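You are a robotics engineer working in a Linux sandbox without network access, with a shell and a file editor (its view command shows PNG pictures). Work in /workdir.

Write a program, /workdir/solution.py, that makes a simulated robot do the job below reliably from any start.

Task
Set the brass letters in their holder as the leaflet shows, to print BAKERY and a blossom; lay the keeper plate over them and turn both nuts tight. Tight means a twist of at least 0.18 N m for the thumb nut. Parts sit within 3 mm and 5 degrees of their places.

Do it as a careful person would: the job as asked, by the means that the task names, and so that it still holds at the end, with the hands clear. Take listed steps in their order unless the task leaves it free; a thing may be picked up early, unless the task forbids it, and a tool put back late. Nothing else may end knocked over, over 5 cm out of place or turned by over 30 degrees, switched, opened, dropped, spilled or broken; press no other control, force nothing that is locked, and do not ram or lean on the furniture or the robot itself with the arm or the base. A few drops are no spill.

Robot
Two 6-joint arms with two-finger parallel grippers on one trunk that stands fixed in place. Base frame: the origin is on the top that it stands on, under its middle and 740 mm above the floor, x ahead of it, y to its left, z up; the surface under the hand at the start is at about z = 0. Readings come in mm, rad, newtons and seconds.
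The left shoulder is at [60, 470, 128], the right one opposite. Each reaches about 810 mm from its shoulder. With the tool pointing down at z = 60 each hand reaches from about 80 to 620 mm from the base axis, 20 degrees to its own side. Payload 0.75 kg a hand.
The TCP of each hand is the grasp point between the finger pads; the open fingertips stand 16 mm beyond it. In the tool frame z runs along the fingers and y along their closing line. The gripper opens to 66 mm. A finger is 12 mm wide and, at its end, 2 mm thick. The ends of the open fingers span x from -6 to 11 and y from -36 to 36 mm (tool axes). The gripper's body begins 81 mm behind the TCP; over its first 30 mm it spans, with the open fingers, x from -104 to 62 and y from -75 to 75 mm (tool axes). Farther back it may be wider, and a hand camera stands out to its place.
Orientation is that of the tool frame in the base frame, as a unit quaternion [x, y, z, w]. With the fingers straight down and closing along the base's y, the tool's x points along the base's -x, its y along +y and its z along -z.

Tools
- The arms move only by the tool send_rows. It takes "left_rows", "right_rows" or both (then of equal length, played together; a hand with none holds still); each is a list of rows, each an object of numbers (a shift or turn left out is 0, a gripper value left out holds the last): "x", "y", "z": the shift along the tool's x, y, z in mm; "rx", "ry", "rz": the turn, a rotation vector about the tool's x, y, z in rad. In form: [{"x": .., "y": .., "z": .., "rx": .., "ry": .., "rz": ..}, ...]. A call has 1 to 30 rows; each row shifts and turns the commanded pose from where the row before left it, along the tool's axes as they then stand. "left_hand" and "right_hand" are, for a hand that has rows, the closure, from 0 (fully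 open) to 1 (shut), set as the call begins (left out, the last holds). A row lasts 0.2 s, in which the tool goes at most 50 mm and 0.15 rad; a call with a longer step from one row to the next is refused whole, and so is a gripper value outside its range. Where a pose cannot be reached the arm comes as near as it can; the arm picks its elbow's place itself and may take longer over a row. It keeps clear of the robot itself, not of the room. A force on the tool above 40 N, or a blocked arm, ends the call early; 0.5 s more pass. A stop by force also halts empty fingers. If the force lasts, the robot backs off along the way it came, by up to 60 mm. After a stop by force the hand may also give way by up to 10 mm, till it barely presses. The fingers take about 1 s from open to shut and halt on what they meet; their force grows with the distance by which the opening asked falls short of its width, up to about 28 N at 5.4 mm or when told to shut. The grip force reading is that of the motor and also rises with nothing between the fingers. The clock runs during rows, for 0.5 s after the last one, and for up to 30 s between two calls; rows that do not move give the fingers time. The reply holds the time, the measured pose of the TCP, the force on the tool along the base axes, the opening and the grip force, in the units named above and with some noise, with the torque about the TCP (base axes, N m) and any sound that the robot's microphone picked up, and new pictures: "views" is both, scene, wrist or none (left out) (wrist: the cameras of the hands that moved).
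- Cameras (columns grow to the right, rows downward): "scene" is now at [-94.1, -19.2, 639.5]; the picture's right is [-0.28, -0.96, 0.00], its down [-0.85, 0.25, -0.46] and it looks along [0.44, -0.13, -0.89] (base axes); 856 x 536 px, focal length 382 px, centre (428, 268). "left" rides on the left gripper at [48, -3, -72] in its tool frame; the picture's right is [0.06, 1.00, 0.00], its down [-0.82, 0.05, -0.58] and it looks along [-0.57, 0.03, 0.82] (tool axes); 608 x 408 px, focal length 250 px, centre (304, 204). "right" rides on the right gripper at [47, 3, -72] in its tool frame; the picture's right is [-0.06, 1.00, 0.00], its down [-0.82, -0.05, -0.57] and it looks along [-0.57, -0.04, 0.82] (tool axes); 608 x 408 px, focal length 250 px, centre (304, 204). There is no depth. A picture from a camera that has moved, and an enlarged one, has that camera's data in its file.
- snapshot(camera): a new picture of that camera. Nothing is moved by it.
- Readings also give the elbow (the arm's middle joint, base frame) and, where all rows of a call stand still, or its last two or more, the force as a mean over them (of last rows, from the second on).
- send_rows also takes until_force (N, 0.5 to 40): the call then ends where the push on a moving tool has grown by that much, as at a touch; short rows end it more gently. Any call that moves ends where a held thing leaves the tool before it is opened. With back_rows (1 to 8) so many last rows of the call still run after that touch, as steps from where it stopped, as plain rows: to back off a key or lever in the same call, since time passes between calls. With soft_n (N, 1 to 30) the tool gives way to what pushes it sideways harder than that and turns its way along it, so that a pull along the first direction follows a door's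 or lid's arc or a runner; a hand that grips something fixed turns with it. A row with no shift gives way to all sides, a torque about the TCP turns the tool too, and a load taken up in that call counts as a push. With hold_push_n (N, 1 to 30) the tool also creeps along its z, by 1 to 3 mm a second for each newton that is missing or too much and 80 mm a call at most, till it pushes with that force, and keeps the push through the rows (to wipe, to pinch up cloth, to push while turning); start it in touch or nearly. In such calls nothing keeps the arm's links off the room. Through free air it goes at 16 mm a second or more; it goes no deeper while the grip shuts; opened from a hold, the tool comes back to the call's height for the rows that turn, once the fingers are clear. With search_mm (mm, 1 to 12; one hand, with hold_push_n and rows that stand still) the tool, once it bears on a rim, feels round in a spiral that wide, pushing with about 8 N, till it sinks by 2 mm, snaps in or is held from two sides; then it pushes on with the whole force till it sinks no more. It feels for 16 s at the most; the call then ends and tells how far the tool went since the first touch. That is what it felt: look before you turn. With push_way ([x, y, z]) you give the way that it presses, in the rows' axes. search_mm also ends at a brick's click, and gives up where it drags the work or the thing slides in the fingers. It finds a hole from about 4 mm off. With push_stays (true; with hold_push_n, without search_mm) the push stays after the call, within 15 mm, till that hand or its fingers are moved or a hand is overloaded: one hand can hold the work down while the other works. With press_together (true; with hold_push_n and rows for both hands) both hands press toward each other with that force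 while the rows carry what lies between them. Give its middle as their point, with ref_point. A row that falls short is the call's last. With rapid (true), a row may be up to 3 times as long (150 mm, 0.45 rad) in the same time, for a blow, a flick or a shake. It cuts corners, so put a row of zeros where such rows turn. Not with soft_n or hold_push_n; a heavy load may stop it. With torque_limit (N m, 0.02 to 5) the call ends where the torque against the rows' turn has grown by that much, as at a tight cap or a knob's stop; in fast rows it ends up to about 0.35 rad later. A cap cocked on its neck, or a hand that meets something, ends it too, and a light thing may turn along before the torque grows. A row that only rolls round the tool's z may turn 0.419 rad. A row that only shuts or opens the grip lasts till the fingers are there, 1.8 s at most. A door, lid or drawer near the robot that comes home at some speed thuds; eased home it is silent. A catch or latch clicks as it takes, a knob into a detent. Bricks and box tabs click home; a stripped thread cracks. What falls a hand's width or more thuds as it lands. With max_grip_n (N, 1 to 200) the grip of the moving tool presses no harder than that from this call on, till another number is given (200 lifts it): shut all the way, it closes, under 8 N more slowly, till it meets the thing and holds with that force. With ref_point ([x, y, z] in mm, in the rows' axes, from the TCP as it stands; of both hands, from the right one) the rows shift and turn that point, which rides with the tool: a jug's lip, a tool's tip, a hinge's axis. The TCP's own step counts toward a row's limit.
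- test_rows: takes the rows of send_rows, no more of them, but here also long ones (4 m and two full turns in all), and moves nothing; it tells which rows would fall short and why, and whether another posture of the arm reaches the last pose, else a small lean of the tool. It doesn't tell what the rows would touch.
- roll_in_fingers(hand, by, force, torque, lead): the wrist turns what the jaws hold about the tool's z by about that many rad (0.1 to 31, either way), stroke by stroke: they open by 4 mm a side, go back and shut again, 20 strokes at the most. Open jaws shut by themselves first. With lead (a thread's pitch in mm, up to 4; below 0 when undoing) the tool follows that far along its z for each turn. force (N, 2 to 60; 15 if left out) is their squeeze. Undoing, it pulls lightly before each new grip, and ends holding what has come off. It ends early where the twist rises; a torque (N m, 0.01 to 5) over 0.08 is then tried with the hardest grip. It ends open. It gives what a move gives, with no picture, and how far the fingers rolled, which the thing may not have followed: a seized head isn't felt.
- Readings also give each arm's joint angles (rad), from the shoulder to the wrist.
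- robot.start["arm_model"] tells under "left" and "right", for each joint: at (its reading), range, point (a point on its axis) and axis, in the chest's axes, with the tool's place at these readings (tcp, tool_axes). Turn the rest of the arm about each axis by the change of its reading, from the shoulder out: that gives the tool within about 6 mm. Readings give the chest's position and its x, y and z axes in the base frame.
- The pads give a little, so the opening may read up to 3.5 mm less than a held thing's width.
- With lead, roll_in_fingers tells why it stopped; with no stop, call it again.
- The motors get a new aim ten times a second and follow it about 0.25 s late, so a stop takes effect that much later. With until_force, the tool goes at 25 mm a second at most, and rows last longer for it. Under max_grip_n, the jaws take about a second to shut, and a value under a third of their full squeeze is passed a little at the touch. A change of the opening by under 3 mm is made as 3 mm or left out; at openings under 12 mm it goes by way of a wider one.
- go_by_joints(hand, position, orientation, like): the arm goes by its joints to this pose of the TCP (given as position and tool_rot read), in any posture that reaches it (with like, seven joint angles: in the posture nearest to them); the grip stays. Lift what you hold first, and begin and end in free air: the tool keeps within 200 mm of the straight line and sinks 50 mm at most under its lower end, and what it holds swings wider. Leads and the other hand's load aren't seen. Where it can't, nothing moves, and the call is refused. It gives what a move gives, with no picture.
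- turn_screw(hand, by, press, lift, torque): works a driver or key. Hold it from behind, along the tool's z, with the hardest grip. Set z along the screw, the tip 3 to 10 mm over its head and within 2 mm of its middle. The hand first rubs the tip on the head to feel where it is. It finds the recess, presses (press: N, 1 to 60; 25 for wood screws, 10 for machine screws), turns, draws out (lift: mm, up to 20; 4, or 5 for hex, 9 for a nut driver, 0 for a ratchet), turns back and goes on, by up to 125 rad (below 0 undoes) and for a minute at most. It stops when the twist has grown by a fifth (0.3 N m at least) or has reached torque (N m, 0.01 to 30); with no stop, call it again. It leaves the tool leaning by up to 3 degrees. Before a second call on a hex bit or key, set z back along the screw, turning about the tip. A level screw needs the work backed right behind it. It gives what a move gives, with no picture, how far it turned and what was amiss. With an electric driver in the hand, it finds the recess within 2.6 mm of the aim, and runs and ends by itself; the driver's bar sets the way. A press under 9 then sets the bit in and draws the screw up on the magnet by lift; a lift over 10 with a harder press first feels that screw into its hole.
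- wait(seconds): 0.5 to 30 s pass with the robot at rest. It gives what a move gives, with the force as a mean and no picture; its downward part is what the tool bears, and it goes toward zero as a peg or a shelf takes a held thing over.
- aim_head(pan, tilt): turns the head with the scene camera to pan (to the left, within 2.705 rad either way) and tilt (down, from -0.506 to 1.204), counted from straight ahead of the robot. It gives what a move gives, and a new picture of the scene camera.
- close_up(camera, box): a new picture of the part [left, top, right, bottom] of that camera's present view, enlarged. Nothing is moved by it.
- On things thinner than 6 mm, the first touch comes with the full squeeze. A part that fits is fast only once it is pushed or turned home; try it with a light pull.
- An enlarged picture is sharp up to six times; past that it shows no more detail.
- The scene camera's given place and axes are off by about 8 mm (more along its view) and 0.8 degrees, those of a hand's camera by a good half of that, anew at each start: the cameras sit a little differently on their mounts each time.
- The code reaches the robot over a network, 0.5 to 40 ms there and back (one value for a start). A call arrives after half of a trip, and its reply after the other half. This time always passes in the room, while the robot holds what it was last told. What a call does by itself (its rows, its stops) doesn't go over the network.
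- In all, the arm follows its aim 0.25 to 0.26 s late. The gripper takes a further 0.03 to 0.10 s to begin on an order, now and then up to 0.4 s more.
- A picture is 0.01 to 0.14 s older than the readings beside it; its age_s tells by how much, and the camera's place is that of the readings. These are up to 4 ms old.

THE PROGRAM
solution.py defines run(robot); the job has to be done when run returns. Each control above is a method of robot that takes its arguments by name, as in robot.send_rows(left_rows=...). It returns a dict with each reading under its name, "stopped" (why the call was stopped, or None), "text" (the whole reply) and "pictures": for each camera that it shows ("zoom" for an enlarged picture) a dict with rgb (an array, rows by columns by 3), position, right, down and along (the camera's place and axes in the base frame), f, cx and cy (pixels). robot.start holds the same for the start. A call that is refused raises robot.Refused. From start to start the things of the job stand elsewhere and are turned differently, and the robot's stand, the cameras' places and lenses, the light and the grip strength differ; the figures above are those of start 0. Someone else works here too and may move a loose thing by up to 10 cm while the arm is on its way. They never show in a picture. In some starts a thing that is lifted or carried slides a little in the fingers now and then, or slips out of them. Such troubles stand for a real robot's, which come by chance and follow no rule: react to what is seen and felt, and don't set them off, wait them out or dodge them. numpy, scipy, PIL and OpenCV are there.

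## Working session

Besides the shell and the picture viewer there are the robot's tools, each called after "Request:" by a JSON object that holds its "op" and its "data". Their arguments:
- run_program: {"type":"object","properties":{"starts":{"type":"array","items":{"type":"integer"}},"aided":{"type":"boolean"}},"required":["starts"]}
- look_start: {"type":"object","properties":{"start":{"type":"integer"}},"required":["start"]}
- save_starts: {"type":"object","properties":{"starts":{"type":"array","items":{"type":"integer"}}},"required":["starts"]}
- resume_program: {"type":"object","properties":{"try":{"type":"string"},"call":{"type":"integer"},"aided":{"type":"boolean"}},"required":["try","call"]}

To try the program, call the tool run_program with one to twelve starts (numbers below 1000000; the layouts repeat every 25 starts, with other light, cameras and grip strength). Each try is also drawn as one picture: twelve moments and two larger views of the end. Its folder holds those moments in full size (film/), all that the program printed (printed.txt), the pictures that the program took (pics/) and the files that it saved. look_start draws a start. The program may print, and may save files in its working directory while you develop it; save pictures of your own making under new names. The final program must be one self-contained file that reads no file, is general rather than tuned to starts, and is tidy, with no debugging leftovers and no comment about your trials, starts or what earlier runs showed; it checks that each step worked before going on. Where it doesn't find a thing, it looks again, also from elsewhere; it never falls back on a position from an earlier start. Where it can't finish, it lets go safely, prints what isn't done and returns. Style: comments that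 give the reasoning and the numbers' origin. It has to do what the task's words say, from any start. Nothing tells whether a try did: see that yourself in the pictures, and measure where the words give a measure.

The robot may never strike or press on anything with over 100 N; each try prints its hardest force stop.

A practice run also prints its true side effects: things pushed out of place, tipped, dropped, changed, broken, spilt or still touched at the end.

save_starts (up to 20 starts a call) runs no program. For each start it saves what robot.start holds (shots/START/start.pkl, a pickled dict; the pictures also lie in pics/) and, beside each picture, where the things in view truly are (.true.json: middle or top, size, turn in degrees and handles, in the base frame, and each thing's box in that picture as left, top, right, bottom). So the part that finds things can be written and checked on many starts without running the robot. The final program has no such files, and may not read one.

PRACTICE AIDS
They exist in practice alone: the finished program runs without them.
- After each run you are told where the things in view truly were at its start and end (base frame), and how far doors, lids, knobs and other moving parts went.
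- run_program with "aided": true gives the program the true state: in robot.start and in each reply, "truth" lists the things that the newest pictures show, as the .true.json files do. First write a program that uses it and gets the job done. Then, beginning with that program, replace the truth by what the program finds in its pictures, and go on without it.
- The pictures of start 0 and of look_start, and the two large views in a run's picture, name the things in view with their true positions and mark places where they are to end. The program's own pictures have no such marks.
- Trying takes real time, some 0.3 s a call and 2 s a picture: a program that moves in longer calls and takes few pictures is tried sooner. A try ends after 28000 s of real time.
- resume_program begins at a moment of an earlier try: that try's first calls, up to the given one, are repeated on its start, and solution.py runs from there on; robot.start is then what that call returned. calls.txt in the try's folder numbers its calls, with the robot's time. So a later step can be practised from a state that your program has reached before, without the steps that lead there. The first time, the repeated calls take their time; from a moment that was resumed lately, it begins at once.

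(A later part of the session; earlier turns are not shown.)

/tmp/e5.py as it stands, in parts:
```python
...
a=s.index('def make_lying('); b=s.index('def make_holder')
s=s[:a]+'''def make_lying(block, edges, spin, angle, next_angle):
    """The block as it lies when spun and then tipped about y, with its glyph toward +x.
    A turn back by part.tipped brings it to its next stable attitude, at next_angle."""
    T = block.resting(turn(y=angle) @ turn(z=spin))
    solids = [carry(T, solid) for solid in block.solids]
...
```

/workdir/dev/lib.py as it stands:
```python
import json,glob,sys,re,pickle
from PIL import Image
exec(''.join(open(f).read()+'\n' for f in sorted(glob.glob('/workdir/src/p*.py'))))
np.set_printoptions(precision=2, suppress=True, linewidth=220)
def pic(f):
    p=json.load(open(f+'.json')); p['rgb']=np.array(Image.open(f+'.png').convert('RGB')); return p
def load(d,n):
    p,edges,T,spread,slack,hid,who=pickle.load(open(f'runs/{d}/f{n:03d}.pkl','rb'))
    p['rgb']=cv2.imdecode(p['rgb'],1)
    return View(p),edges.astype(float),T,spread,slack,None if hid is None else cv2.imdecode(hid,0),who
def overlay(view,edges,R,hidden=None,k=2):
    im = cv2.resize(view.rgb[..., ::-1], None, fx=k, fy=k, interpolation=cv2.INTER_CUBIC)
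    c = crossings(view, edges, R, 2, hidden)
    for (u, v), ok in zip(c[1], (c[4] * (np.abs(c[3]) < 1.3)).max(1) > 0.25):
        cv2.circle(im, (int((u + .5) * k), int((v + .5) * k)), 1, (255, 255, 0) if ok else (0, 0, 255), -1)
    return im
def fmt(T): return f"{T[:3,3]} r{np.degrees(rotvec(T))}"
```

```bash
cd /workdir && cat src/p0_head.py src/p1_geom.py src/p2_vision.py src/p3_parts.py
```

```text
"""Set BAKERY and a blossom in the type holder, lay the keeper on, tighten both nuts.

Between steps both hands are parked and the head camera surveys the table. The
next step is chosen from what it sees, so a part that was moved or lost is simply
fetched again. The arms' readings are millimetres and degrees off, so all fine
work is aimed with the hand's camera, which sees fingers, load and goal at once.
"""
import collections
import contextlib
import itertools

import cv2
import numpy as np
from scipy.spatial.transform import Rotation

# ---------------------------------------------------------------------------
# Poses: 4 x 4 matrices, lengths in mm, angles in rad
# ---------------------------------------------------------------------------

inv, norm = np.linalg.inv, np.linalg.norm
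UP = np.array([0.0, 0.0, 1.0])


def pose(p=(0, 0, 0), R=np.eye(3)):
    T = np.eye(4)
    T[:3, :3], T[:3, 3] = R, p
    return T


def shift(x=0.0, y=0.0, z=0.0):
    return pose((x, y, z))


def turn(x=0.0, y=0.0, z=0.0):
    """The pure turn with this rotation vector."""
    return pose(R=cv2.Rodrigues(np.array([x, y, z], float))[0])


def raised(T, by):
    return shift(z=by) @ T


def nudge(step):
    return shift(*step[:3]) @ turn(*step[3:])


def rotvec(T):
    return Rotation.from_matrix(np.array(T[:3, :3])).as_rotvec()


def carry(T, points):
    return np.asarray(points, float) @ T[:3, :3].T + T[:3, 3]


def heading(T):
    """The turn about the vertical, read off the y axis, which a lean leaves level."""
    return np.arctan2(-T[0, 1], T[1, 1])


def tilt(T):
    return np.arccos(np.clip(T[2, 2], -1, 1))


def wrap(angle):
    return (angle + np.pi) % (2 * np.pi) - np.pi


def blend(A, B, s):
    """The pose at the fraction s of the way from A to B."""
    T = A @ turn(*rotvec(inv(A) @ B) * s)
    T[:3, 3] += (B - A)[:3, 3] * s
    return T


def apart(A, B):
    """The level distance between two poses."""
    return norm((A - B)[:2, 3])


def oblong(a, b, z=0.0):
    """Corners of a rectangle with these half sides, clockwise from above."""
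    return np.array([(-a, -b, z), (-a, b, z), (a, b, z), (a, -b, z)], float)


def oval(a, b, z=0.0, n=16):
    t = -np.arange(n) * 2 * np.pi / n
    return np.stack([a * np.cos(t), b * np.sin(t), np.full(n, z)], 1)


# ---------------------------------------------------------------------------
# Seeing: outlines of known size are searched for and then fitted to edges
# ---------------------------------------------------------------------------

# Kinds of edge: weights on the slope of log(red, green, blue) that give a
# positive sum on the way out of the outline. Logs make it blind to exposure.
BRIGHT = (-0.2, -0.35, -0.45)   # polished glyph, or paper, on a darker ground
DARK = (0.2, 0.6, 0.2)          # black part on a lighter ground
BLUE_BLACK = (0.1, 0.9, -0.6)   # the keeper, told from its own shadow by colour
GREY_ON_WOOD = (0.8, 0.0, -0.8)  # by colour alone, so shadows don't count
GREY_ON_TABLE = (-0.8, 0.9, -0.3)
ANY = (0.0, 0.0, 0.0)           # facets that may be lighter or darker


class View:
    """A picture with its camera's pose T (x right, y down, z along)."""

    def __init__(self, picture, T=None):
        self.rgb = np.asarray(picture["rgb"])
        self.height, self.width = self.rgb.shape[:2]
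        u, _, vt = np.linalg.svd(np.array([picture[k] for k in ("right", "down", "along")], float).T)
        self.T = pose(picture["position"], u @ vt) if T is None else T
        self.f = float(picture["f"])
        self.centre = np.array([picture["cx"], picture["cy"]], float) - 0.5
        self.log = np.log(self.rgb.astype(np.float32) + 8)
        soft = cv2.GaussianBlur(self.rgb.astype(np.float32) + 8, (0, 0), 1.0)
        self.light = soft.mean(2)
        # Scaled so that a sharp edge reads about as its step in log brightness.
        self.slopes = [cv2.Sobel(soft, -1, *way) / soft * (2.5 / 8) for way in ((1, 0), (0, 1))]

    def project(self, points):
        q = (np.asarray(points, float) - self.T[:3, 3]) @ self.T[:3, :3]
        return self.centre + self.f * q[..., :2] / np.maximum(q[..., 2:], 1.0)

    def at_height(self, pixel, z):
        """Where a pixel's ray meets the level z."""
        ray = self.T[:3, :3] @ np.r_[(np.asarray(pixel) - self.centre) / self.f, 1]
        return self.T[:3, 3] + ray * (z - self.T[2, 3]) / ray[2]

    def shows(self, points, border=3):
        uv = self.project(points)
        return ((uv > border) & (uv < np.array([self.width, self.height]) - 1 - border)).all(-1)

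    def flat(self, image, T, half, scale):
        """The image as seen square onto T's x-y plane, at scale px per mm; 0 outside."""
        x, y = (np.arange(-round(h * scale), round(h * scale) + 1) / scale for h in half)
        grid = np.stack([*np.meshgrid(x, y), np.zeros((len(y), len(x)))], -1)
        uv = self.project(carry(T, grid)).astype(np.float32)
        return cv2.remap(image, uv[..., 0], uv[..., 1], cv2.INTER_LINEAR)

    def cover(self, bodies):
        """Mask of the pixels behind these convex bodies, with a small rim."""
        mask = np.zeros((self.height, self.width), np.uint8)
        for body in bodies:
            hull = cv2.convexHull(np.clip(self.project(body), -2e4, 2e4).astype(np.int32))
            cv2.fillConvexPoly(mask, hull, 1)
        return cv2.dilate(mask, np.ones((7, 7)))


def edge(corners, kind, step, facing=UP, closed=True):
    """Samples of a clockwise outline, one row each: place, direction, kind and
    the normal of the face that has to look at the camera for it to show."""
    corners = np.asarray(corners, float)
    rows = []
    for a, b in zip(corners, np.roll(corners, -1, 0) if closed else corners[1:]):
        n = max(1, round(norm(b - a) / step))
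        rows += [[a + (b - a) * (k + 0.5) / n, (b - a) / norm(b - a), kind, facing] for k in range(n)]
    return np.array(rows, float)


def placed(T, edges):
    out = edges @ T[:3, :3].T
    out[:, 0] += T[:3, 3]
    out[:, 2] = edges[:, 2]
    return out


def search(view, mark, T, reach, scale, angles):
    """Slide and turn a level outline of one kind within reach of the pose T.
    Returns the best pose and its mean agreement with the picture (1 at most)."""
    size = norm(mark[:, 0, :2], axis=1).max() + 2 / scale
    half = np.ceil((np.broadcast_to(reach, 2) + size) * scale) / scale
    plane = T @ shift(z=mark[0, 0, 2])
    image = view.log @ mark[0, 2].astype(np.float32)
    image = cv2.pyrDown(view.flat(image, plane, half, 2 * scale))
    slope = np.dstack([cv2.Sobel(image, -1, 1, 0), cv2.Sobel(image, -1, 0, 1)]) / 8
    # Every clear edge counts alike; soft shading (under 0.06 a pixel) hardly counts.
    slope /= np.sqrt((slope ** 2).sum(2, keepdims=True) + 0.06 ** 2)
    slope *= cv2.erode(view.flat(np.ones(view.rgb.shape[:2], np.uint8), plane, half, scale), np.ones((5, 5)))[..., None]
    r = int(size * scale)
    best = (-1.0, T)
    for angle in angles:
        spin = turn(z=angle)
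        cells = np.round(carry(spin, mark[:, 0])[:, :2] * scale).astype(int) + r
        template = np.zeros((2 * r + 1, 2 * r + 1, 2), np.float32)
        np.add.at(template, (cells[:, 1], cells[:, 0]), carry(spin, np.cross(UP, mark[:, 1]))[:, :2])
        _, score, _, at = cv2.minMaxLoc(cv2.matchTemplate(slope, template, cv2.TM_CCORR))
        if score > best[0]:
            best = (score, T @ shift(*((np.array(at) + r) / scale - half)) @ spin)
    return best[1], best[0] / len(mark)


def crossings(view, edges, T, reach, hidden):
    """For the samples that are in sight: the picture's edges along their normals."""
    E = placed(T, edges)
    ray = E[:, 0] - view.T[:3, 3]
    uv = view.project(E[:, 0])
    way = view.project(E[:, 0] + 0.05 * E[:, 1]) - uv
    normal = np.stack([way[:, 1], -way[:, 0]], 1) / (norm(way, axis=1)[:, None] + 1e-9)
    seen = view.shows(E[:, 0]) & (norm(way, axis=1) * norm(ray, axis=1) > 0.012 * view.f)
    seen &= (E[:, 3] * ray).sum(1) <= -0.12 * norm(ray, axis=1) * norm(E[:, 3], axis=1)
    if hidden is not None:
        seen[seen] = hidden[tuple(uv[seen, ::-1].astype(int).T)] == 0
    if seen.sum() < 12:
        return None
    uv, normal, kind = uv[seen], normal[seen], edges[seen, 2][:, None]
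    steps = np.arange(-reach, reach + 0.1, 0.5)
    probe = (uv[:, None] + steps[:, None] * normal[:, None]).astype(np.float32)
    gx, gy, light = (cv2.remap(g, probe[..., 0], probe[..., 1], cv2.INTER_CUBIC) for g in (*view.slopes, view.light))
    nx, ny = normal.T[..., None, None]
    across, along = (np.where(kind.any(2), (g * kind).sum(2), np.sqrt((g ** 2).mean(2)))
                     for g in (gx * nx + gy * ny, gy * nx - gx * ny))
    # The place comes from the plain slope: that of the log would make bright things too large.
    a, b, c = ((across * light)[:, k:k + len(steps) - 2] for k in range(3))
    across, along = across[:, 1:-1], along[:, 1:-1]
    peak = (b > a) & (b >= c) & (across > 0.02)
    at = steps[1:-1] + peak * 0.25 * (a - c) / np.minimum(a - 2 * b + c, -1e-9)
    strength = peak * across ** 2 / (across ** 2 + 0.1 ** 2 + 4 * along ** 2)
    return edges[seen, 0], uv, normal, at, strength


def fit(view, edges, T, spread, slack, hidden=None, prior=None):
    """Refine the pose T, which may be off by slack mm. spread: how far the truth
    may lie from the prior pose, for three shifts and three turns in its own axes.
    Returns the pose and the share of the samples in sight that lie on an edge."""
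    prior = T if prior is None else prior
    stiffness = np.diag(1 / np.array(spread, float) ** 2)
    sigma = max(1.0, slack * view.f / np.median(norm(carry(T, edges[:, 0]) - view.T[:3, 3], axis=1)))
    while True:
        found = crossings(view, edges, T, np.ceil(2.5 * sigma + 1), hidden)
        if found is None:
            return T, 0.0
        points, uv, normal, at, strength = found
        J = np.stack([((view.project(carry(T @ nudge(1e-4 * e), points)) - uv) * normal).sum(1) * 1e4
                      for e in np.eye(6)], 1)
        off = inv(prior) @ T
        pull = stiffness @ np.r_[off[:3, 3], rotvec(off)]
        step = np.zeros(6)
        for _ in range(4):
            likely = strength * np.exp(-0.5 * ((at - (J @ step)[:, None]) / sigma) ** 2)
            pick = np.arange(len(at)), likely.argmax(1)
            JW = J.T * likely[pick] / (2 * sigma) ** 2
            step = np.linalg.solve(JW @ J + stiffness, JW @ at[pick] - pull)
        T = T @ nudge(step)
        if sigma <= 0.7:
            hits = (strength * (np.abs(at - (J @ step)[:, None]) < 1.3)).max(1) > 0.25
            return T, float(hits.mean())
        sigma = max(0.7, sigma * 0.65)




def best_fit(view, edges, guesses, *arguments, **options):
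    return max((fit(view, edges, T, *arguments, **options) for T in guesses), key=lambda found: found[1])
# ---------------------------------------------------------------------------
# The parts, measured from enlarged pictures. Origins: middle of the underside;
# of the holder, the middle of its top. A set block has the holder's axes.
# ---------------------------------------------------------------------------

# Block width, and the glyph's outlines as seen from above (x right, y up).
GLYPHS = {
    "B": (18.0, "-6.76,-5.78 -7.3,-4.61 -7.5,-3.33 -7.4,-2.01 -6.76,-0.78 -6.03,-0.2 -5.14,0.2 -3.58,0.59 "
          "-5.29,1.76 -6.12,3.04 -6.27,4.31 -6.17,5.24 -5.63,6.42 -4.61,7.2 -2.84,7.74 0,7.84 "
          "7.45,7.84 7.45,6.86 5.49,6.47 5.49,-6.47 7.45,-6.86 7.45,-7.84 -1.76,-7.84 -3.87,-7.5 "
          "-5.59,-6.81 ; -2.5,-6.03 -1.37,-6.42 1.67,-6.42 1.67,-0.24 -1.47,-0.24 -2.94,-1.03 "
          "-3.48,-2.5 -3.43,-4.07 -3.14,-5.19 ; -1.47,1.62 -0.49,1.27 1.67,1.27 1.67,6.42 "
          "-0.78,6.42 -1.57,6.03 -2.06,5.39 -2.3,3.92 -2.01,2.21"),
    "A": (19.85, "-8.38,-7.84 -8.38,-6.86 -7.2,-6.52 -1.71,7.84 1.71,7.84 7.2,-6.52 8.38,-6.86 8.38,-7.84 "
          "3.58,-7.84 3.58,-6.86 5.54,-6.52 4.12,-2.65 -1.67,-2.65 -3.14,-6.52 -1.42,-6.86 "
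          "-1.42,-7.84 ; -1.23,-1.27 3.63,-1.27 1.18,5.34"),
    "K": (21.2, "-9.02,-7.84 -9.02,-6.86 -7.5,-6.47 -0.73,2.11 -5.83,6.47 -7.74,6.86 -7.74,7.84 "
          "-2.25,7.84 -2.25,6.86 -3.53,6.52 3.28,0.49 3.28,6.47 1.27,6.86 1.27,7.84 9.02,7.84 "
          "9.02,6.86 7.06,6.47 7.06,-6.47 9.02,-6.86 9.02,-7.84 1.08,-7.84 1.08,-6.86 3.28,-6.47 "
          "3.28,-1.52 2.01,-0.39 -3.77,-7.84"),
    "E": (17.45, "-7.06,-7.84 -7.2,-3.23 -5.93,-3.23 -5.24,-6.22 1.42,-6.37 1.42,-0.59 -2.5,-0.59 "
          "-2.89,-2.35 -4.12,-2.35 -4.12,2.65 -2.89,2.65 -2.5,0.93 1.42,0.93 1.42,6.42 -4.56,6.32 "
          "-5,3.72 -6.17,3.72 -6.17,7.84 7.2,7.84 7.2,6.86 5.24,6.47 5.24,-6.47 7.2,-6.86 7.2,-7.84"),
    "R": (20.1, "8.38,-7.84 0.73,-7.84 0.73,-6.86 2.74,-6.47 2.74,-1.27 0.93,-1.27 -3.43,-7.84 "
          "-8.57,-7.84 -8.57,-6.86 -6.86,-6.47 -2.84,-0.98 -4.8,0.2 -5.63,1.76 -5.83,2.99 "
          "-5.78,4.46 -5.39,5.54 -4.66,6.42 -3.23,7.25 -0.78,7.84 8.57,7.84 8.57,6.86 6.62,6.47 "
          "6.62,-6.47 8.38,-6.86 ; -0.88,0.49 0.29,0.2 2.74,0.2 2.74,6.42 0.59,6.42 -0.39,6.27 "
          "-1.32,5.83 -1.76,5.24 -2.01,4.41 -2.06,2.69 -1.71,1.32"),
    "Y": (19.7, "-4.56,-7.84 -4.56,-6.86 -2.06,-6.47 -2.06,-1.76 -6.57,6.52 -8.33,6.86 -8.33,7.84 "
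          "-2.79,7.84 -2.79,6.86 -4.66,6.52 -1.27,0.29 2.16,6.52 0.15,6.86 0.15,7.84 8.33,7.84 "
          "8.33,6.86 6.52,6.52 1.81,-1.76 1.81,-6.47 4.31,-6.86 4.31,-7.84"),
    "P": (16.7, "-1.62,-7.84 -1.62,-6.86 0.98,-6.47 0.98,-1.81 -2.89,-1.62 -4.46,-1.13 -5.59,-0.34 "
          "-6.37,0.73 -6.81,2.3 -6.81,4.02 -6.32,5.68 -5,6.96 -2.84,7.69 -0.69,7.84 6.81,7.84 "
          "6.81,6.86 4.8,6.47 4.8,-6.47 6.62,-6.86 6.62,-7.84 ; 0.98,-0.34 0.98,6.42 -0.54,6.42 "
          "-1.67,6.08 -2.35,5.54 -2.74,4.66 -2.89,2.55 -2.6,1.03 -1.91,0.2 -1.08,-0.2"),
    "F": (16.4, "-1.86,-7.84 -1.86,-6.86 0.88,-6.47 0.88,-0.98 -3.04,-0.98 -3.43,-2.74 -4.66,-2.74 "
          "-4.66,2.25 -3.43,2.25 -3.04,0.54 0.88,0.54 0.88,6.42 -5.05,6.32 -5.49,3.72 -6.66,3.72 "
          "-6.66,7.84 6.66,7.84 6.66,6.86 4.7,6.47 4.7,-6.47 6.66,-6.86 6.66,-7.84"),
}
FOOT, BODY = 14.0, 10.6                 # half lengths of a block's foot and body
FOOT_TOP, FACE, RELIEF = 7.2, 21.0, 23.0  # heights of foot, body and glyph
HOLDER_TOP = 21.0                       # above the table
POCKET, DEPTH = (68.95, 14.55), 7.3      # half sides, inside a chamfer of 1 mm
STUD, STUD_TOP = 102.65, 13.1            # the M6 studs stand at x = +-STUD
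PLATE, WINDOW, THICK = (117.6, 24.0), (70.0, 11.8), 5.0  # the keeper
REST_TOP = 14.0                         # the keeper waits on a wooden rest
NUT_RADIUS, NUT_TOP = 13.05, 10.5


class Part:
    """half: half sides; grip: half widths along x and y where fingers take it; tips: how
    low their tips go; mark: the outline to search for; edges: all that is fitted."""

    def __init__(self, name, half, top, grip, tips, mark, more=()):
        self.name, self.half, self.top, self.grip, self.tips, self.mark = name, half, top, grip, tips, mark
        self.edges = np.concatenate([mark, *more])
        self.body = np.r_[oblong(*half), oblong(*half, top)]
        self.round, self.period = False, 360  # it is the same after a turn by so many degrees
        self.spread = [6, 6, 6, 0.05, 0.05, 0.05]  # of a fit in a hand's picture
        self.solids = [self.body]       # convex pieces that hide what lies behind
        self.tipped, self.lying = 0, []  # see make_lying()

    def resting(self, T):
        """The turn T, shifted so that the part touches the table over the origin."""
        corners = carry(T, np.concatenate(self.solids))
        return shift(*-corners.mean(0)[:2], -corners[:, 2].min()) @ T


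def make_lying(block, edges, spin, angle, next_angle):
    """The block as it lies when spun and then tipped about y, with its glyph toward +x.
    A turn back by part.tipped brings it to its next stable attitude, at next_angle."""
    T = block.resting(turn(y=angle) @ turn(z=spin))
    solids = [carry(T, solid) for solid in block.solids]
    *half, top = np.abs(np.concatenate(solids)).max(0)
    part = Part(block.name, half, top, half, 5.0, placed(T, edges))
    part.solids, part.tipped = solids, angle - next_angle
    return part


def make_block(name, width, loops):
    w = width / 2
    more = [edge(oblong(w, BODY, FACE), ANY, 0.7), edge(oblong(w, FOOT), ANY, 0.7, -UP)]
    for s in (1, -1):
        end, ledge = (0, s, 0), (0, s, 0.3)
        lines = [([(-w, s * y, z), (w, s * y, z)], facing) for y, z, facing in
                 ((FOOT, 0, end), (FOOT, FOOT_TOP, ledge), (BODY, FOOT_TOP, end), (BODY, FACE, end))]
        lines += [([(s * w, -y, z), (s * w, y, z)], (s, 0, 0)) for y, z in ((FOOT, 0), (BODY, FACE))]
        for x in (w, -w):
            a, b, c, d = ((x, s * y, z) for y, z in ((FOOT, 0), (FOOT, FOOT_TOP), (BODY, FOOT_TOP), (BODY, FACE)))
            lines += [([a, b, c, d], (x, 0, 0)), ([a, b], end), ([c, d], end)]
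        more += [edge(line, ANY, 0.7, facing, closed=False) for line, facing in lines]
    mark = np.concatenate([edge(loop, BRIGHT, 0.5) for loop in loops])
    # The fingertips stay 3 mm over its foot, so that they clear the holder.
    part = Part(name, (w, FOOT), RELIEF, (w, BODY), FOOT_TOP + 3.3, mark, more)
    tiers = (w, FOOT, 0, FOOT_TOP), (w, BODY, FOOT_TOP, FACE), (w - 1.5, 8, FACE, RELIEF)
    part.solids = [np.r_[oblong(x, y, low), oblong(x, y, high)] for x, y, low, high in tiers]
    # Dropped, it may land on a side, on an end (drooping, as the foot is longer) or on its glyph.
    side = np.pi / 2
    end = side + np.arctan2(FOOT - BODY, FACE - FOOT_TOP)
    part.lying = [make_lying(part, np.concatenate(more)[::2], *how)
                  for how in ((0, side, 0), (side, end, 0), (side, np.pi, end))]
    return part


def make_holder():
    a, b = POCKET
    more = [edge(oblong(a + 1, b + 1), ANY, 1.0)]
    for z, rise in ((-1, 0.5), (-DEPTH, 0)):
        corners = oblong(a, b, z)
        for k, inward in enumerate(((1, 0), (0, -1), (-1, 0), (0, 1))):
            more.append(edge(corners[[k, (k + 1) % 4]], ANY, 1.0, (*inward, rise), closed=False))
    more += [edge(oval(2.05, 2.05, STUD_TOP) + (x, 0, 0), ANY, 0.5) for x in (STUD, -STUD)]
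    # Its room is that of the wooden jig round it.
    return Part("holder", (140, 38), 0, None, None, edge(oblong(PLATE[0], 26.2), GREY_ON_WOOD, 1.5), more)


def make_keeper():
    mark = np.r_[edge(oblong(*PLATE, THICK), BLUE_BLACK, 1.5), edge(oblong(*WINDOW, THICK)[::-1], BLUE_BLACK, 1.5)]
    part = Part("keeper", PLATE, THICK, PLATE, -2.0, mark)
    # Its walls are black too: where one faces the camera, the outline is that wall's lower edge.
    upper, lower = mark.copy(), placed(shift(z=-THICK), mark)
    wall = np.cross(UP, mark[:, 1])
    upper[:, 3], lower[:, 3] = 0.15 * UP - wall, 0.15 * UP + wall
    holes = [edge(oval(4.05, 4.05, THICK) + (x, 0, 0), ANY, 0.7) for x in (STUD, -STUD)]
    part.edges = np.concatenate([upper, lower, *holes])
    part.spread[3] = 1e-4               # so narrow that its roll doesn't show
    rail, end = oblong(PLATE[0], (PLATE[1] - WINDOW[1]) / 2), oblong((PLATE[0] - WINDOW[0]) / 2, PLATE[1])
    part.solids = [np.r_[piece, piece + (0, 0, THICK)] + s * (np.array([*PLATE, 0]) - piece.max(0))
                   for piece in (rail, end) for s in (1, -1)]
    return part


def make_nut(kind):
    mark = np.r_[edge(oval(NUT_RADIUS, NUT_RADIUS, NUT_TOP, 24), kind, 1.1),
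                 edge(oval(3.3, 3.3, NUT_TOP)[::-1], kind, 0.6)]
    part = Part("nut", (13, 13), NUT_TOP, (13, 13), 3.5, mark)
    part.edges[:, 2] = ANY              # its polished top may mirror the black hand
    part.round, part.period, part.solids = True, 15, [np.r_[oval(13, 13), oval(13, 13, NUT_TOP)]]
    part.spread = [6, 6, 6, 0.02, 0.02, 1e-4]
    return part


BLOCKS = {name: make_block(name, width, [[[*map(float, p.split(",")), RELIEF] for p in loop.split()]
                                         for loop in text.split(";")])
          for name, (width, text) in GLYPHS.items()}
BLOCKS["blossom"] = make_block("blossom", 20.2, [oval(1.69, 1.69, RELIEF)] + [
    carry(turn(z=k * np.pi / 3) @ shift(5.47), oval(3.04, 2.04, RELIEF)) for k in range(6)])
BLOCKS["blossom"].period = 180
HOLDER, KEEPER = make_holder(), make_keeper()
KEEPER_OUTLINE = KEEPER.edges.copy()    # for the head camera, which sees it flat black
KEEPER.edges[:, 2] = ANY                # seen from a hand, at a slant, it may mirror something bright
NUT, SET_NUT = make_nut(GREY_ON_TABLE), make_nut(BRIGHT)  # on the table, and on the black keeper
STUD_TIP = np.r_[edge(oval(2.05, 2.05, STUD_TOP), ANY, 0.3), edge(oval(3, 3, STUD_TOP - 0.95), ANY, 0.3)]

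# The leaflet sets the type mirrored: seen from the robot the glyphs stand
# upright and run from B on the right (the holder's +x) to the blossom on the left.
LINE = [BLOCKS[name] for name in ("B", "A", "K", "E", "R", "Y", "blossom")]
```

```bash
cd /workdir && cat dev/debug.py dev/t2.py brief.py build.sh; ls runs | tail -20
```

```text
# ===== dev-only instrumentation =====
import sys, time, traceback, pickle
np.set_printoptions(precision=1, suppress=True, linewidth=220)
_LOG = open("log.txt", "w"); _J = {}; _RAW = True; _N = [0, 0]
def log(*a):
    j = _J.get("j"); print(f"[{_N[1]} t{j.link.readings['t']:.0f}]" if j else "", *a, file=_LOG); _LOG.flush()
def fmt(T): return f"{T[:3,3]} r{np.degrees(rotvec(T))}"
def ypr(T): return f"{T[:3,3]} h{np.degrees(heading(T)):.1f} tilt{np.degrees(np.cross(UP,T[:3,2]))[:2]}"
_fit = fit
def fit(view, edges, T, spread, slack, hidden=None, prior=None):
    R, q = _fit(view, edges, T, spread, slack, hidden, prior)
    who = sys._getframe(1).f_code.co_name
    if who not in ("<genexpr>", "calibrate", "identify", "inspect_holder", "find_keeper"):
        _N[0] += 1
        k = 2; im = cv2.resize(view.rgb[..., ::-1], None, fx=k, fy=k, interpolation=cv2.INTER_CUBIC)
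        c = crossings(view, edges, R, 2, hidden)
        if c is not None:
            for (u, v), ok in zip(c[1], (c[4] * (np.abs(c[3]) < 1.3)).max(1) > 0.25):
                cv2.circle(im, (int((u + .5) * k), int((v + .5) * k)), 1, (255, 0, 0) if ok else (0, 0, 255), -1)
        cv2.putText(im, f"{_N[0]} {who} q{q:.2f}", (5, 25), 0, 0.9, (255, 255, 255), 2)
        cv2.imwrite(f"f{_N[0]:03d}.jpg", im, [1, 80])
        pickle.dump((dict(rgb=cv2.imencode(".png", view.rgb)[1], position=view.T[:3, 3], right=view.T[:3, 0], down=view.T[:3, 1], along=view.T[:3, 2], f=view.f, cx=view.centre[0] + .5, cy=view.centre[1] + .5), edges.astype(np.float32), T, spread, slack, None if hidden is None else cv2.imencode(".png", hidden)[1], who), open(f"f{_N[0]:03d}.pkl", "wb")) if _RAW else None
        log(f"  fit{_N[0]} {who} q{q:.2f} d {fmt(inv(T) @ R)}")
    return R, q
_search = search
def search(view, mark, T, reach, scale, angles):
    R, s = _search(view, mark, T, reach, scale, angles)
    who = sys._getframe(1).f_code.co_name
    if who not in ("<listcomp>", "identify", "calibrate", "inspect_holder", "find_keeper"): log(f"  search {who} s{s:.2f} d {fmt(inv(T) @ R)}")
    return R, s
def _wrap(cls, name, after=None, before=None):
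    f = getattr(cls, name)
    def g(self, *a, **k):
        if before: before(self, *a, **k)
        r = f(self, *a, **k)
        if after: after(self, r, *a, **k)
        return r
    setattr(cls, name, g)
def _count(s, r, name, **k):
    _N[1] += 1
    if name not in ("test_rows", "close_up", "aim_head", "send_rows", "snapshot", "wait") or r.get("stopped") or "sound" in r["text"] or "heard" in r["text"] or "out of reach" in r["text"] or k.keys() & {"search_mm", "hold_push_n"}:
        log("  reply", name, {a: b for a, b in k.items() if "rows" not in a}, "|", " ".join(l for l in r["text"].split("\n") if not l.startswith(("left_", "right_", "chest", "head", "t:")))[:500])
_wrap(Link, "call", _count)
def _F(s): return np.array(s.link.readings[s.side + "_ft_force"])
_wrap(Arm, "settle", lambda s, r, T: log(f" settle {s.side} {T[:3,3]} err {(s.tool-T)[:3,3]} r{np.degrees(rotvec(s.tool@inv(T)))} lead {s.lead[:3]} F{_F(s)}"))
_wrap(Arm, "move", lambda s, r, p, *a: log(f" move {s.side} {p[-1][:3,3]} err {(s.tool-p[-1])[:3,3]} r{np.degrees(rotvec(s.tool@inv(p[-1])))} F{_F(s)}"))
_wrap(Arm, "set_opening", lambda s, r, w: log(f" opening {w:.1f} -> {s.opening} f{s.link.readings[s.side+'_finger_force']}"))
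_wrap(Arm, "calibrate", lambda s, r: log(f"calibrate {s.side} q{r} {s.mount[:3,3]}"))
_wrap(Arm, "level", lambda s, r, T, *a: log(f"  level {ypr(r)} bias {np.degrees(rotvec(s.bias))}" + (f" load {fmt(inv(r)@s.tool@s.grip)}" if s.load else "")))
_wrap(Job, "check_grip", lambda s, r, arm, *a, **k: log(f"  grip {fmt(DOWN@arm.grip)} w{arm.opening}"))
_wrap(Job, "pick", before=lambda s, arm, part, T, hold: log(f"PICK {arm.side} {part.name} {ypr(T)} hold {fmt(hold@DOWN)}"))
_wrap(Job, "put_down", before=lambda s, arm, T, *a: log(f"PUT {arm.side} {ypr(T)}"))
_wrap(Arm, "roll", lambda s, r, a, st, t=None, about=0: log(f"NUT tw{t:.2f}{'+' if r else '-'}" if about else f"  roll {a:.2f} {r} {s.tool[:3,3]} M{np.array(s.link.readings[s.side+'_torque'])*100}"))
_wrap(Arm, "reaches", lambda s, r, g, l, p: None if r else log(f"  noreach {s.side} {ypr(g@DOWN)} {p} {s.link.readings['text'][-110:]}"))
_wrap(Job, "observe", lambda s, r, arm, h, first=False, down=False: log(f"DOWN {(inv(r)@arm.tool@arm.grip)[:3,3] - slot(s.scene.seated, arm.load)[:3,3]}") if down and arm.load is not KEEPER and (inv(r)@arm.tool@arm.grip)[2,3] < 2 else log(f"DOWN {np.r_[(inv(r)@arm.tool@arm.grip)[:3,3], np.degrees(rotvec(inv(r)@arm.tool@arm.grip))]}") if arm.load is KEEPER and (inv(r)@arm.tool@arm.grip)[2,3] < 15.5 else None)

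def _sv(s, r, *a):
    log(f"SURVEY holder {ypr(s.holder)} keeper {None if s.keeper is None else ypr(s.keeper)} cov {s.covered} nuts {[(inv(s.holder)@T)[:3,3] for T in s.nuts.values()]} leaflet {ypr(s.leaflet)}")
    log("   seated", " ".join(f"{p.name[:2]}:{T[0,3]-slot(s.seated[:i],p)[0,3]:.2f},{T[1,3]:.1f},{np.degrees(heading(T)):.1f}" for i, (p, T) in enumerate(s.seated)))
    log("   loose", " ".join(f"{t.part.name[:3] if t.part else '?'}:{t.T[0,3]:.0f},{t.T[1,3]:.0f},{np.degrees(heading(t.T)):.0f}" for t in s.loose))
_wrap(Scene, "survey", _sv)
_tinit = Trouble.__init__
def _ti(s, *a): log("TROUBLE", *a); _tinit(s, *a)
Trouble.__init__ = _ti
def run(robot):
    j = _J["j"] = Job(robot); t0 = time.process_time()
    try: j.run()
    except SystemExit: pass
    except Exception: traceback.print_exc(file=sys.stdout); traceback.print_exc(file=_LOG)
    log("END cpu", time.process_time() - t0)
_wrap(Job, "catches", lambda s, r, arm, tip: log(f"NUT catch {r}"))
_wrap(Arm, "command", lambda s, r, aims, *a, **k: log(f"  pull {s.tool[:3,3]} F{_F(s)}") if sys._getframe(2).f_code.co_name == "catches" else None)
_wrap(Scene, "seek", lambda s, r, w: log(f"NUT seek {w.name} tipped {r.part.tipped:.2f} {ypr(r.T)}"))
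_wrap(Job, "sight_stud", lambda s, r, arm, h, x: log(f"NUT tip {r[:3,3]}"))
exec(open('dev/lib.py').read())
import time
cases=[('032_start6',(92,-205),'K'),('032_start6',(123,-252),'K'),('032_start6',(371,-378),'R'),('032_start6',(211,204),'E'),('031_start6',(214,-118),'R'),('031_start6',(229,6),'K'),('029_start3',(162,54),'Y'),('032_start6',(391,168),'K'),('032_start6',(-79,-314),'K'),('032_start6',(213,141),'K')]
tiles=[]
for d,p,name in cases:
    best=None
    for f in sorted(glob.glob(f'runs/{d}/pics/*_zoom.json'),key=lambda f:int(f.split('/')[-1].split('_')[0])):
        j=json.load(open(f))
        if j['f']>2000 and j['position'][2]>500:
            T=pose(j['position'],np.array([j[k] for k in ('right','down','along')]).T)
            q=carry(inv(T),(*p,10)); uv=np.array([j['cx'],j['cy']])+j['f']*q[:2]/q[2]
            if norm(uv-(428,268))<70 and abs(j['along'][1])<0.1: best=f
    if best is None: print('none',d,p); continue
    v=View(pic(best[:-5])); blob=shift(*v.at_height((428,268),10)[:2])
    out=[]
    for part in BLOCKS[name].lying:
        t=time.time()
        T,q=best_fit(v,part.edges,[blob@shift(x,y)@turn(z=a) for x in (-4,0,4) for y in (-4,0,4) for a in fan(170,20)],[4,4,1e-3,1e-5,1e-5,0.2],2)
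        out.append(f'{q:.2f} h{np.degrees(heading(T)):.0f}')
        tiles.append(overlay(v,part.edges,T)[536-150:536+150,856-150:856+150])
    print(best,name,out,time.time()-t)
im=np.vstack([np.hstack(tiles[i:i+6]) if len(tiles[i:i+6])==6 else np.hstack(tiles[i:i+6]+[tiles[0]*0]*3) for i in range(0,len(tiles),6)])
cv2.imwrite('pics/a.png',cv2.resize(im,None,fx=0.85,fy=0.85,interpolation=cv2.INTER_AREA))
import sys,glob,re
for d in sorted(glob.glob(f'runs/{sys.argv[1]}*')):
    L=open(d+'/log.txt').read().split('\n'); out=[]; last=''; n=0; seated=''; qs=[]
    for l in L:
        m=re.match(r'\[(\d+) t(\d+)\] *(.*)',l)
        if not m:
            if l: out.append(l)
            continue
        c,t,x=m.groups()
        if x.startswith('PICK'): w=x.split(); out.append(f'|{c} {w[1][0].upper()}:{w[2][:3]}'); n=0
        elif x.startswith('settle'): n+=1
        elif x.startswith('PUT'): out.append('put')
        elif x.startswith('opening 0'): out.append(f's{n}'); n=0
        elif x.startswith('level') and 'load' in x: last=x.split('load')[1]
        elif x.startswith('DOWN'): out.append(f's{n}'+re.sub(r'\s+',' ',x[4:]).replace('[ ','[')); n=0
        elif x.startswith('TROUBLE') or x.startswith('reply') and '-r' in sys.argv: out.append(f'<<{c} {x[:150]}>>')
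        elif x.startswith('NUT'): out.append(x)
        elif x.startswith('seated'): seated=x
        elif x.startswith('END'): out.append(f'END t{t} c{c} {x[4:12]}')
    print(d[5:],' '.join(out)); 
    if '-s' in sys.argv: print('  ',seated)
#!/bin/bash
# ./build.sh [dev]
cd /workdir
python3 - "$@" <<'PY'
import glob,sys
parts=[open(f).read().strip('\n') for f in sorted(glob.glob('src/p*.py'))]
s=parts[0]+'\n\n'+'\n\n\n'.join(parts[1:])+'\n'
for a in sys.argv[1:]: s+=open('dev/debug.py' if a=='dev' else a).read()
open('solution.py','w').write(s)
compile(s,'solution.py','exec'); print(len(s.split('\n')),'lines')
PY
022_start5
022_start7
023_start12
024_start12
025_start5
026_start5
027_start5
028_start5
029_start12
029_start15
029_start2
029_start3
029_start4
029_start7
030_start3
031_start0
031_start1
031_start6
032_start6
033_start6
```

```bash
cd /workdir && cat dev/lib.py | head -40; sed -i "s/^cases=.*/cases=[('033_start6',(233,-63),'K'),('033_start6',(212,216),'E')]/" dev/t2.py && python3 dev/t2.py; python3 brief.py 033 | cut -c1-1200
```

```text
import json,glob,sys,re,pickle
from PIL import Image
exec(''.join(open(f).read()+'\n' for f in sorted(glob.glob('/workdir/src/p*.py'))))
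np.set_printoptions(precision=2, suppress=True, linewidth=220)
def pic(f):
    p=json.load(open(f+'.json')); p['rgb']=np.array(Image.open(f+'.png').convert('RGB')); return p
def load(d,n):
    p,edges,T,spread,slack,hid,who=pickle.load(open(f'runs/{d}/f{n:03d}.pkl','rb'))
    p['rgb']=cv2.imdecode(p['rgb'],1)
    return View(p),edges.astype(float),T,spread,slack,None if hid is None else cv2.imdecode(hid,0),who
def overlay(view,edges,R,hidden=None,k=2):
    im = cv2.resize(view.rgb[..., ::-1], None, fx=k, fy=k, interpolation=cv2.INTER_CUBIC)
    c = crossings(view, edges, R, 2, hidden)
    for (u, v), ok in zip(c[1], (c[4] * (np.abs(c[3]) < 1.3)).max(1) > 0.25):
        cv2.circle(im, (int((u + .5) * k), int((v + .5) * k)), 1, (255, 255, 0) if ok else (0, 0, 255), -1)
    return im
def fmt(T): return f"{T[:3,3]} r{np.degrees(rotvec(T))}"
runs/033_start6/pics/650_zoom.json K ['0.48 h-92', '0.83 h-180', '0.62 h-1'] 2.3629465103149414
runs/033_start6/pics/559_zoom.json E ['0.44 h123', '0.91 h-147', '0.76 h-147'] 2.0429940223693848
033_start6 NUT seek K tipped 1.33 [ 237.2 -475.3   -0. ] h-5.6 tilt[-0. -0.] |31 R:K <<37 TROUBLE the K is not where it was>> NUT seek K tipped 1.33 [ 237.1 -475.2   -0. ] h174.8 tilt[ 0. -0.] |51 R:K s2 put NUT seek K tipped 1.33 [ 376.9 -371.4   -0. ] h-89.3 tilt[-0.  0.] |84 R:K s2 put <<129 TROUBLE the K is not in sight>> <<151 TROUBLE the K is not in sight>> <<172 TROUBLE the K is not in sight>> <<194 TROUBLE the K is not in sight>> <<217 TROUBLE the K is not in sight>> <<238 TROUBLE the K is not in sight>> <<261 TROUBLE the K is not in sight>> END t1088 c261 cpu 151.
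```

```bash
cd /workdir && ls runs/033_start6/pics | grep json | tail -60 | tr '\n' ' '; grep -n "SURVEY\|loose\|PUT" runs/033_start6/log.txt | tail -12 | cut -c1-260
```

```text
742_zoom.json 743_zoom.json 744_zoom.json 745_scene.json 746_zoom.json 747_zoom.json 748_zoom.json 749_zoom.json 750_scene.json 751_zoom.json 752_zoom.json 753_zoom.json 754_scene.json 755_zoom.json 756_zoom.json 757_zoom.json 758_scene.json 759_zoom.json 760_zoom.json 761_zoom.json 762_scene.json 763_zoom.json 764_zoom.json 765_zoom.json 766_scene.json 767_zoom.json 768_zoom.json 769_zoom.json 770_zoom.json 771_scene.json 772_zoom.json 773_zoom.json 774_zoom.json 775_scene.json 776_zoom.json 777_zoom.json 778_zoom.json 779_scene.json 780_zoom.json 781_zoom.json 782_zoom.json 783_scene.json 784_zoom.json 785_zoom.json 786_zoom.json 787_zoom.json 788_scene.json 789_zoom.json 790_zoom.json 791_zoom.json 792_zoom.json 793_scene.json 794_zoom.json 795_zoom.json 796_zoom.json 797_zoom.json 798_scene.json 799_zoom.json 800_zoom.json 801_zoom.json 93:[133 t962] SURVEY holder [159.6 -60.9  21. ] h-89.9 tilt[-0. -0.] keeper [311.8 -33.6  14. ] h-86.5 tilt[0. 0.] cov False nuts [] leaflet [427.5 -42.5   0. ] h-80.0 tilt[0. 0.]
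95:[133 t962]    loose F:80,-331,-84 ?:-79,-316,-0 blo:37,-199,-112 nut:363,-180,0 R:239,-122,-0 ?:235,-64,-0 P:70,130,-86 Y:213,141,-151 ?:395,156,-0 ?:217,220,-0 nut:47,247,0 ?:-93,420,-0 ?:137,420,-0
97:[154 t985] SURVEY holder [159.5 -60.9  21. ] h-89.9 tilt[-0. -0.] keeper [311.8 -33.6  14. ] h-86.5 tilt[0. 0.] cov False nuts [] leaflet [427.5 -42.5   0. ] h-80.0 tilt[0. 0.]
99:[154 t985]    loose F:80,-331,-84 ?:-79,-316,-0 blo:37,-199,-112 nut:363,-180,0 R:239,-122,-0 ?:235,-64,-0 P:70,130,-86 Y:213,141,-151 ?:395,156,-0 ?:217,220,-0 nut:47,247,0 ?:-93,420,-0 ?:137,420,-0
101:[176 t1006] SURVEY holder [159.7 -60.9  21. ] h-89.9 tilt[-0. -0.] keeper [311.9 -33.6  14. ] h-86.5 tilt[0. 0.] cov False nuts [] leaflet [427.5 -42.5   0. ] h-80.0 tilt[0. 0.]
103:[176 t1006]    loose F:80,-331,-84 ?:-79,-316,-0 blo:37,-199,-112 nut:363,-180,0 R:239,-122,-0 ?:235,-64,-0 P:70,130,-86 Y:213,141,-151 ?:395,156,-0 ?:217,220,-0 nut:47,247,0 ?:-77,420,-0 ?:137,420,-0
105:[199 t1029] SURVEY holder [159.5 -60.9  21. ] h-89.9 tilt[-0. -0.] keeper [311.7 -33.6  14. ] h-86.5 tilt[0. 0.] cov False nuts [] leaflet [427.5 -42.5   0. ] h-80.0 tilt[0. 0.]
107:[199 t1029]    loose F:80,-331,-84 ?:-79,-316,-0 blo:37,-199,-112 nut:363,-180,0 R:239,-122,-0 ?:235,-64,-0 P:70,130,-86 Y:213,141,-151 ?:395,156,-0 ?:217,220,-0 nut:47,247,0 ?:-99,420,-0 ?:-71,420,-0 ?:137,420,-0
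109:[221 t1052] SURVEY holder [159.7 -60.9  21. ] h-89.9 tilt[-0. -0.] keeper [311.9 -33.5  14. ] h-86.5 tilt[0. 0.] cov False nuts [] leaflet [427.5 -42.5   0. ] h-80.0 tilt[0. 0.]
111:[221 t1052]    loose F:80,-331,-84 ?:-79,-316,-0 blo:37,-199,-112 nut:363,-180,0 R:239,-122,-0 ?:235,-64,-0 P:70,130,-86 Y:213,141,-151 ?:395,156,-0 ?:217,220,-0 nut:47,247,0 ?:-105,420,-0 ?:-71,420,-0 ?:137,420,-0
113:[242 t1071] SURVEY holder [159.6 -60.9  21. ] h-89.9 tilt[-0. -0.] keeper [311.9 -33.6  14. ] h-86.5 tilt[0. 0.] cov False nuts [] leaflet [427.5 -42.5   0. ] h-80.0 tilt[0. 0.]
115:[242 t1071]    loose F:80,-331,-84 ?:-79,-316,-0 blo:37,-199,-112 nut:363,-180,0 R:239,-122,-0 ?:235,-64,-0 P:70,130,-86 Y:213,141,-151 ?:395,156,-0 ?:217,220,-0 nut:47,247,0 ?:-91,420,-0 ?:137,420,-0
```

```bash
cd /workdir && cat > dev/t3.py <<'E'
exec(open('dev/lib.py').read())
d='runs/033_start6/pics/'
ims=[]
for n in range(783,802):
    f=glob.glob(d+f'{n}_*.png')[0]
    im=cv2.imread(f); im=cv2.resize(im,(342,214)); cv2.putText(im,str(n),(5,20),0,0.7,(255,255,255),2); ims.append(im)
ims.append(ims[0]*0)
cv2.imwrite('pics/a.png',np.vstack([np.hstack(ims[i:i+4]) for i in range(0,20,4)]))
E
python3 dev/t3.py
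```

```text
(no output)
```

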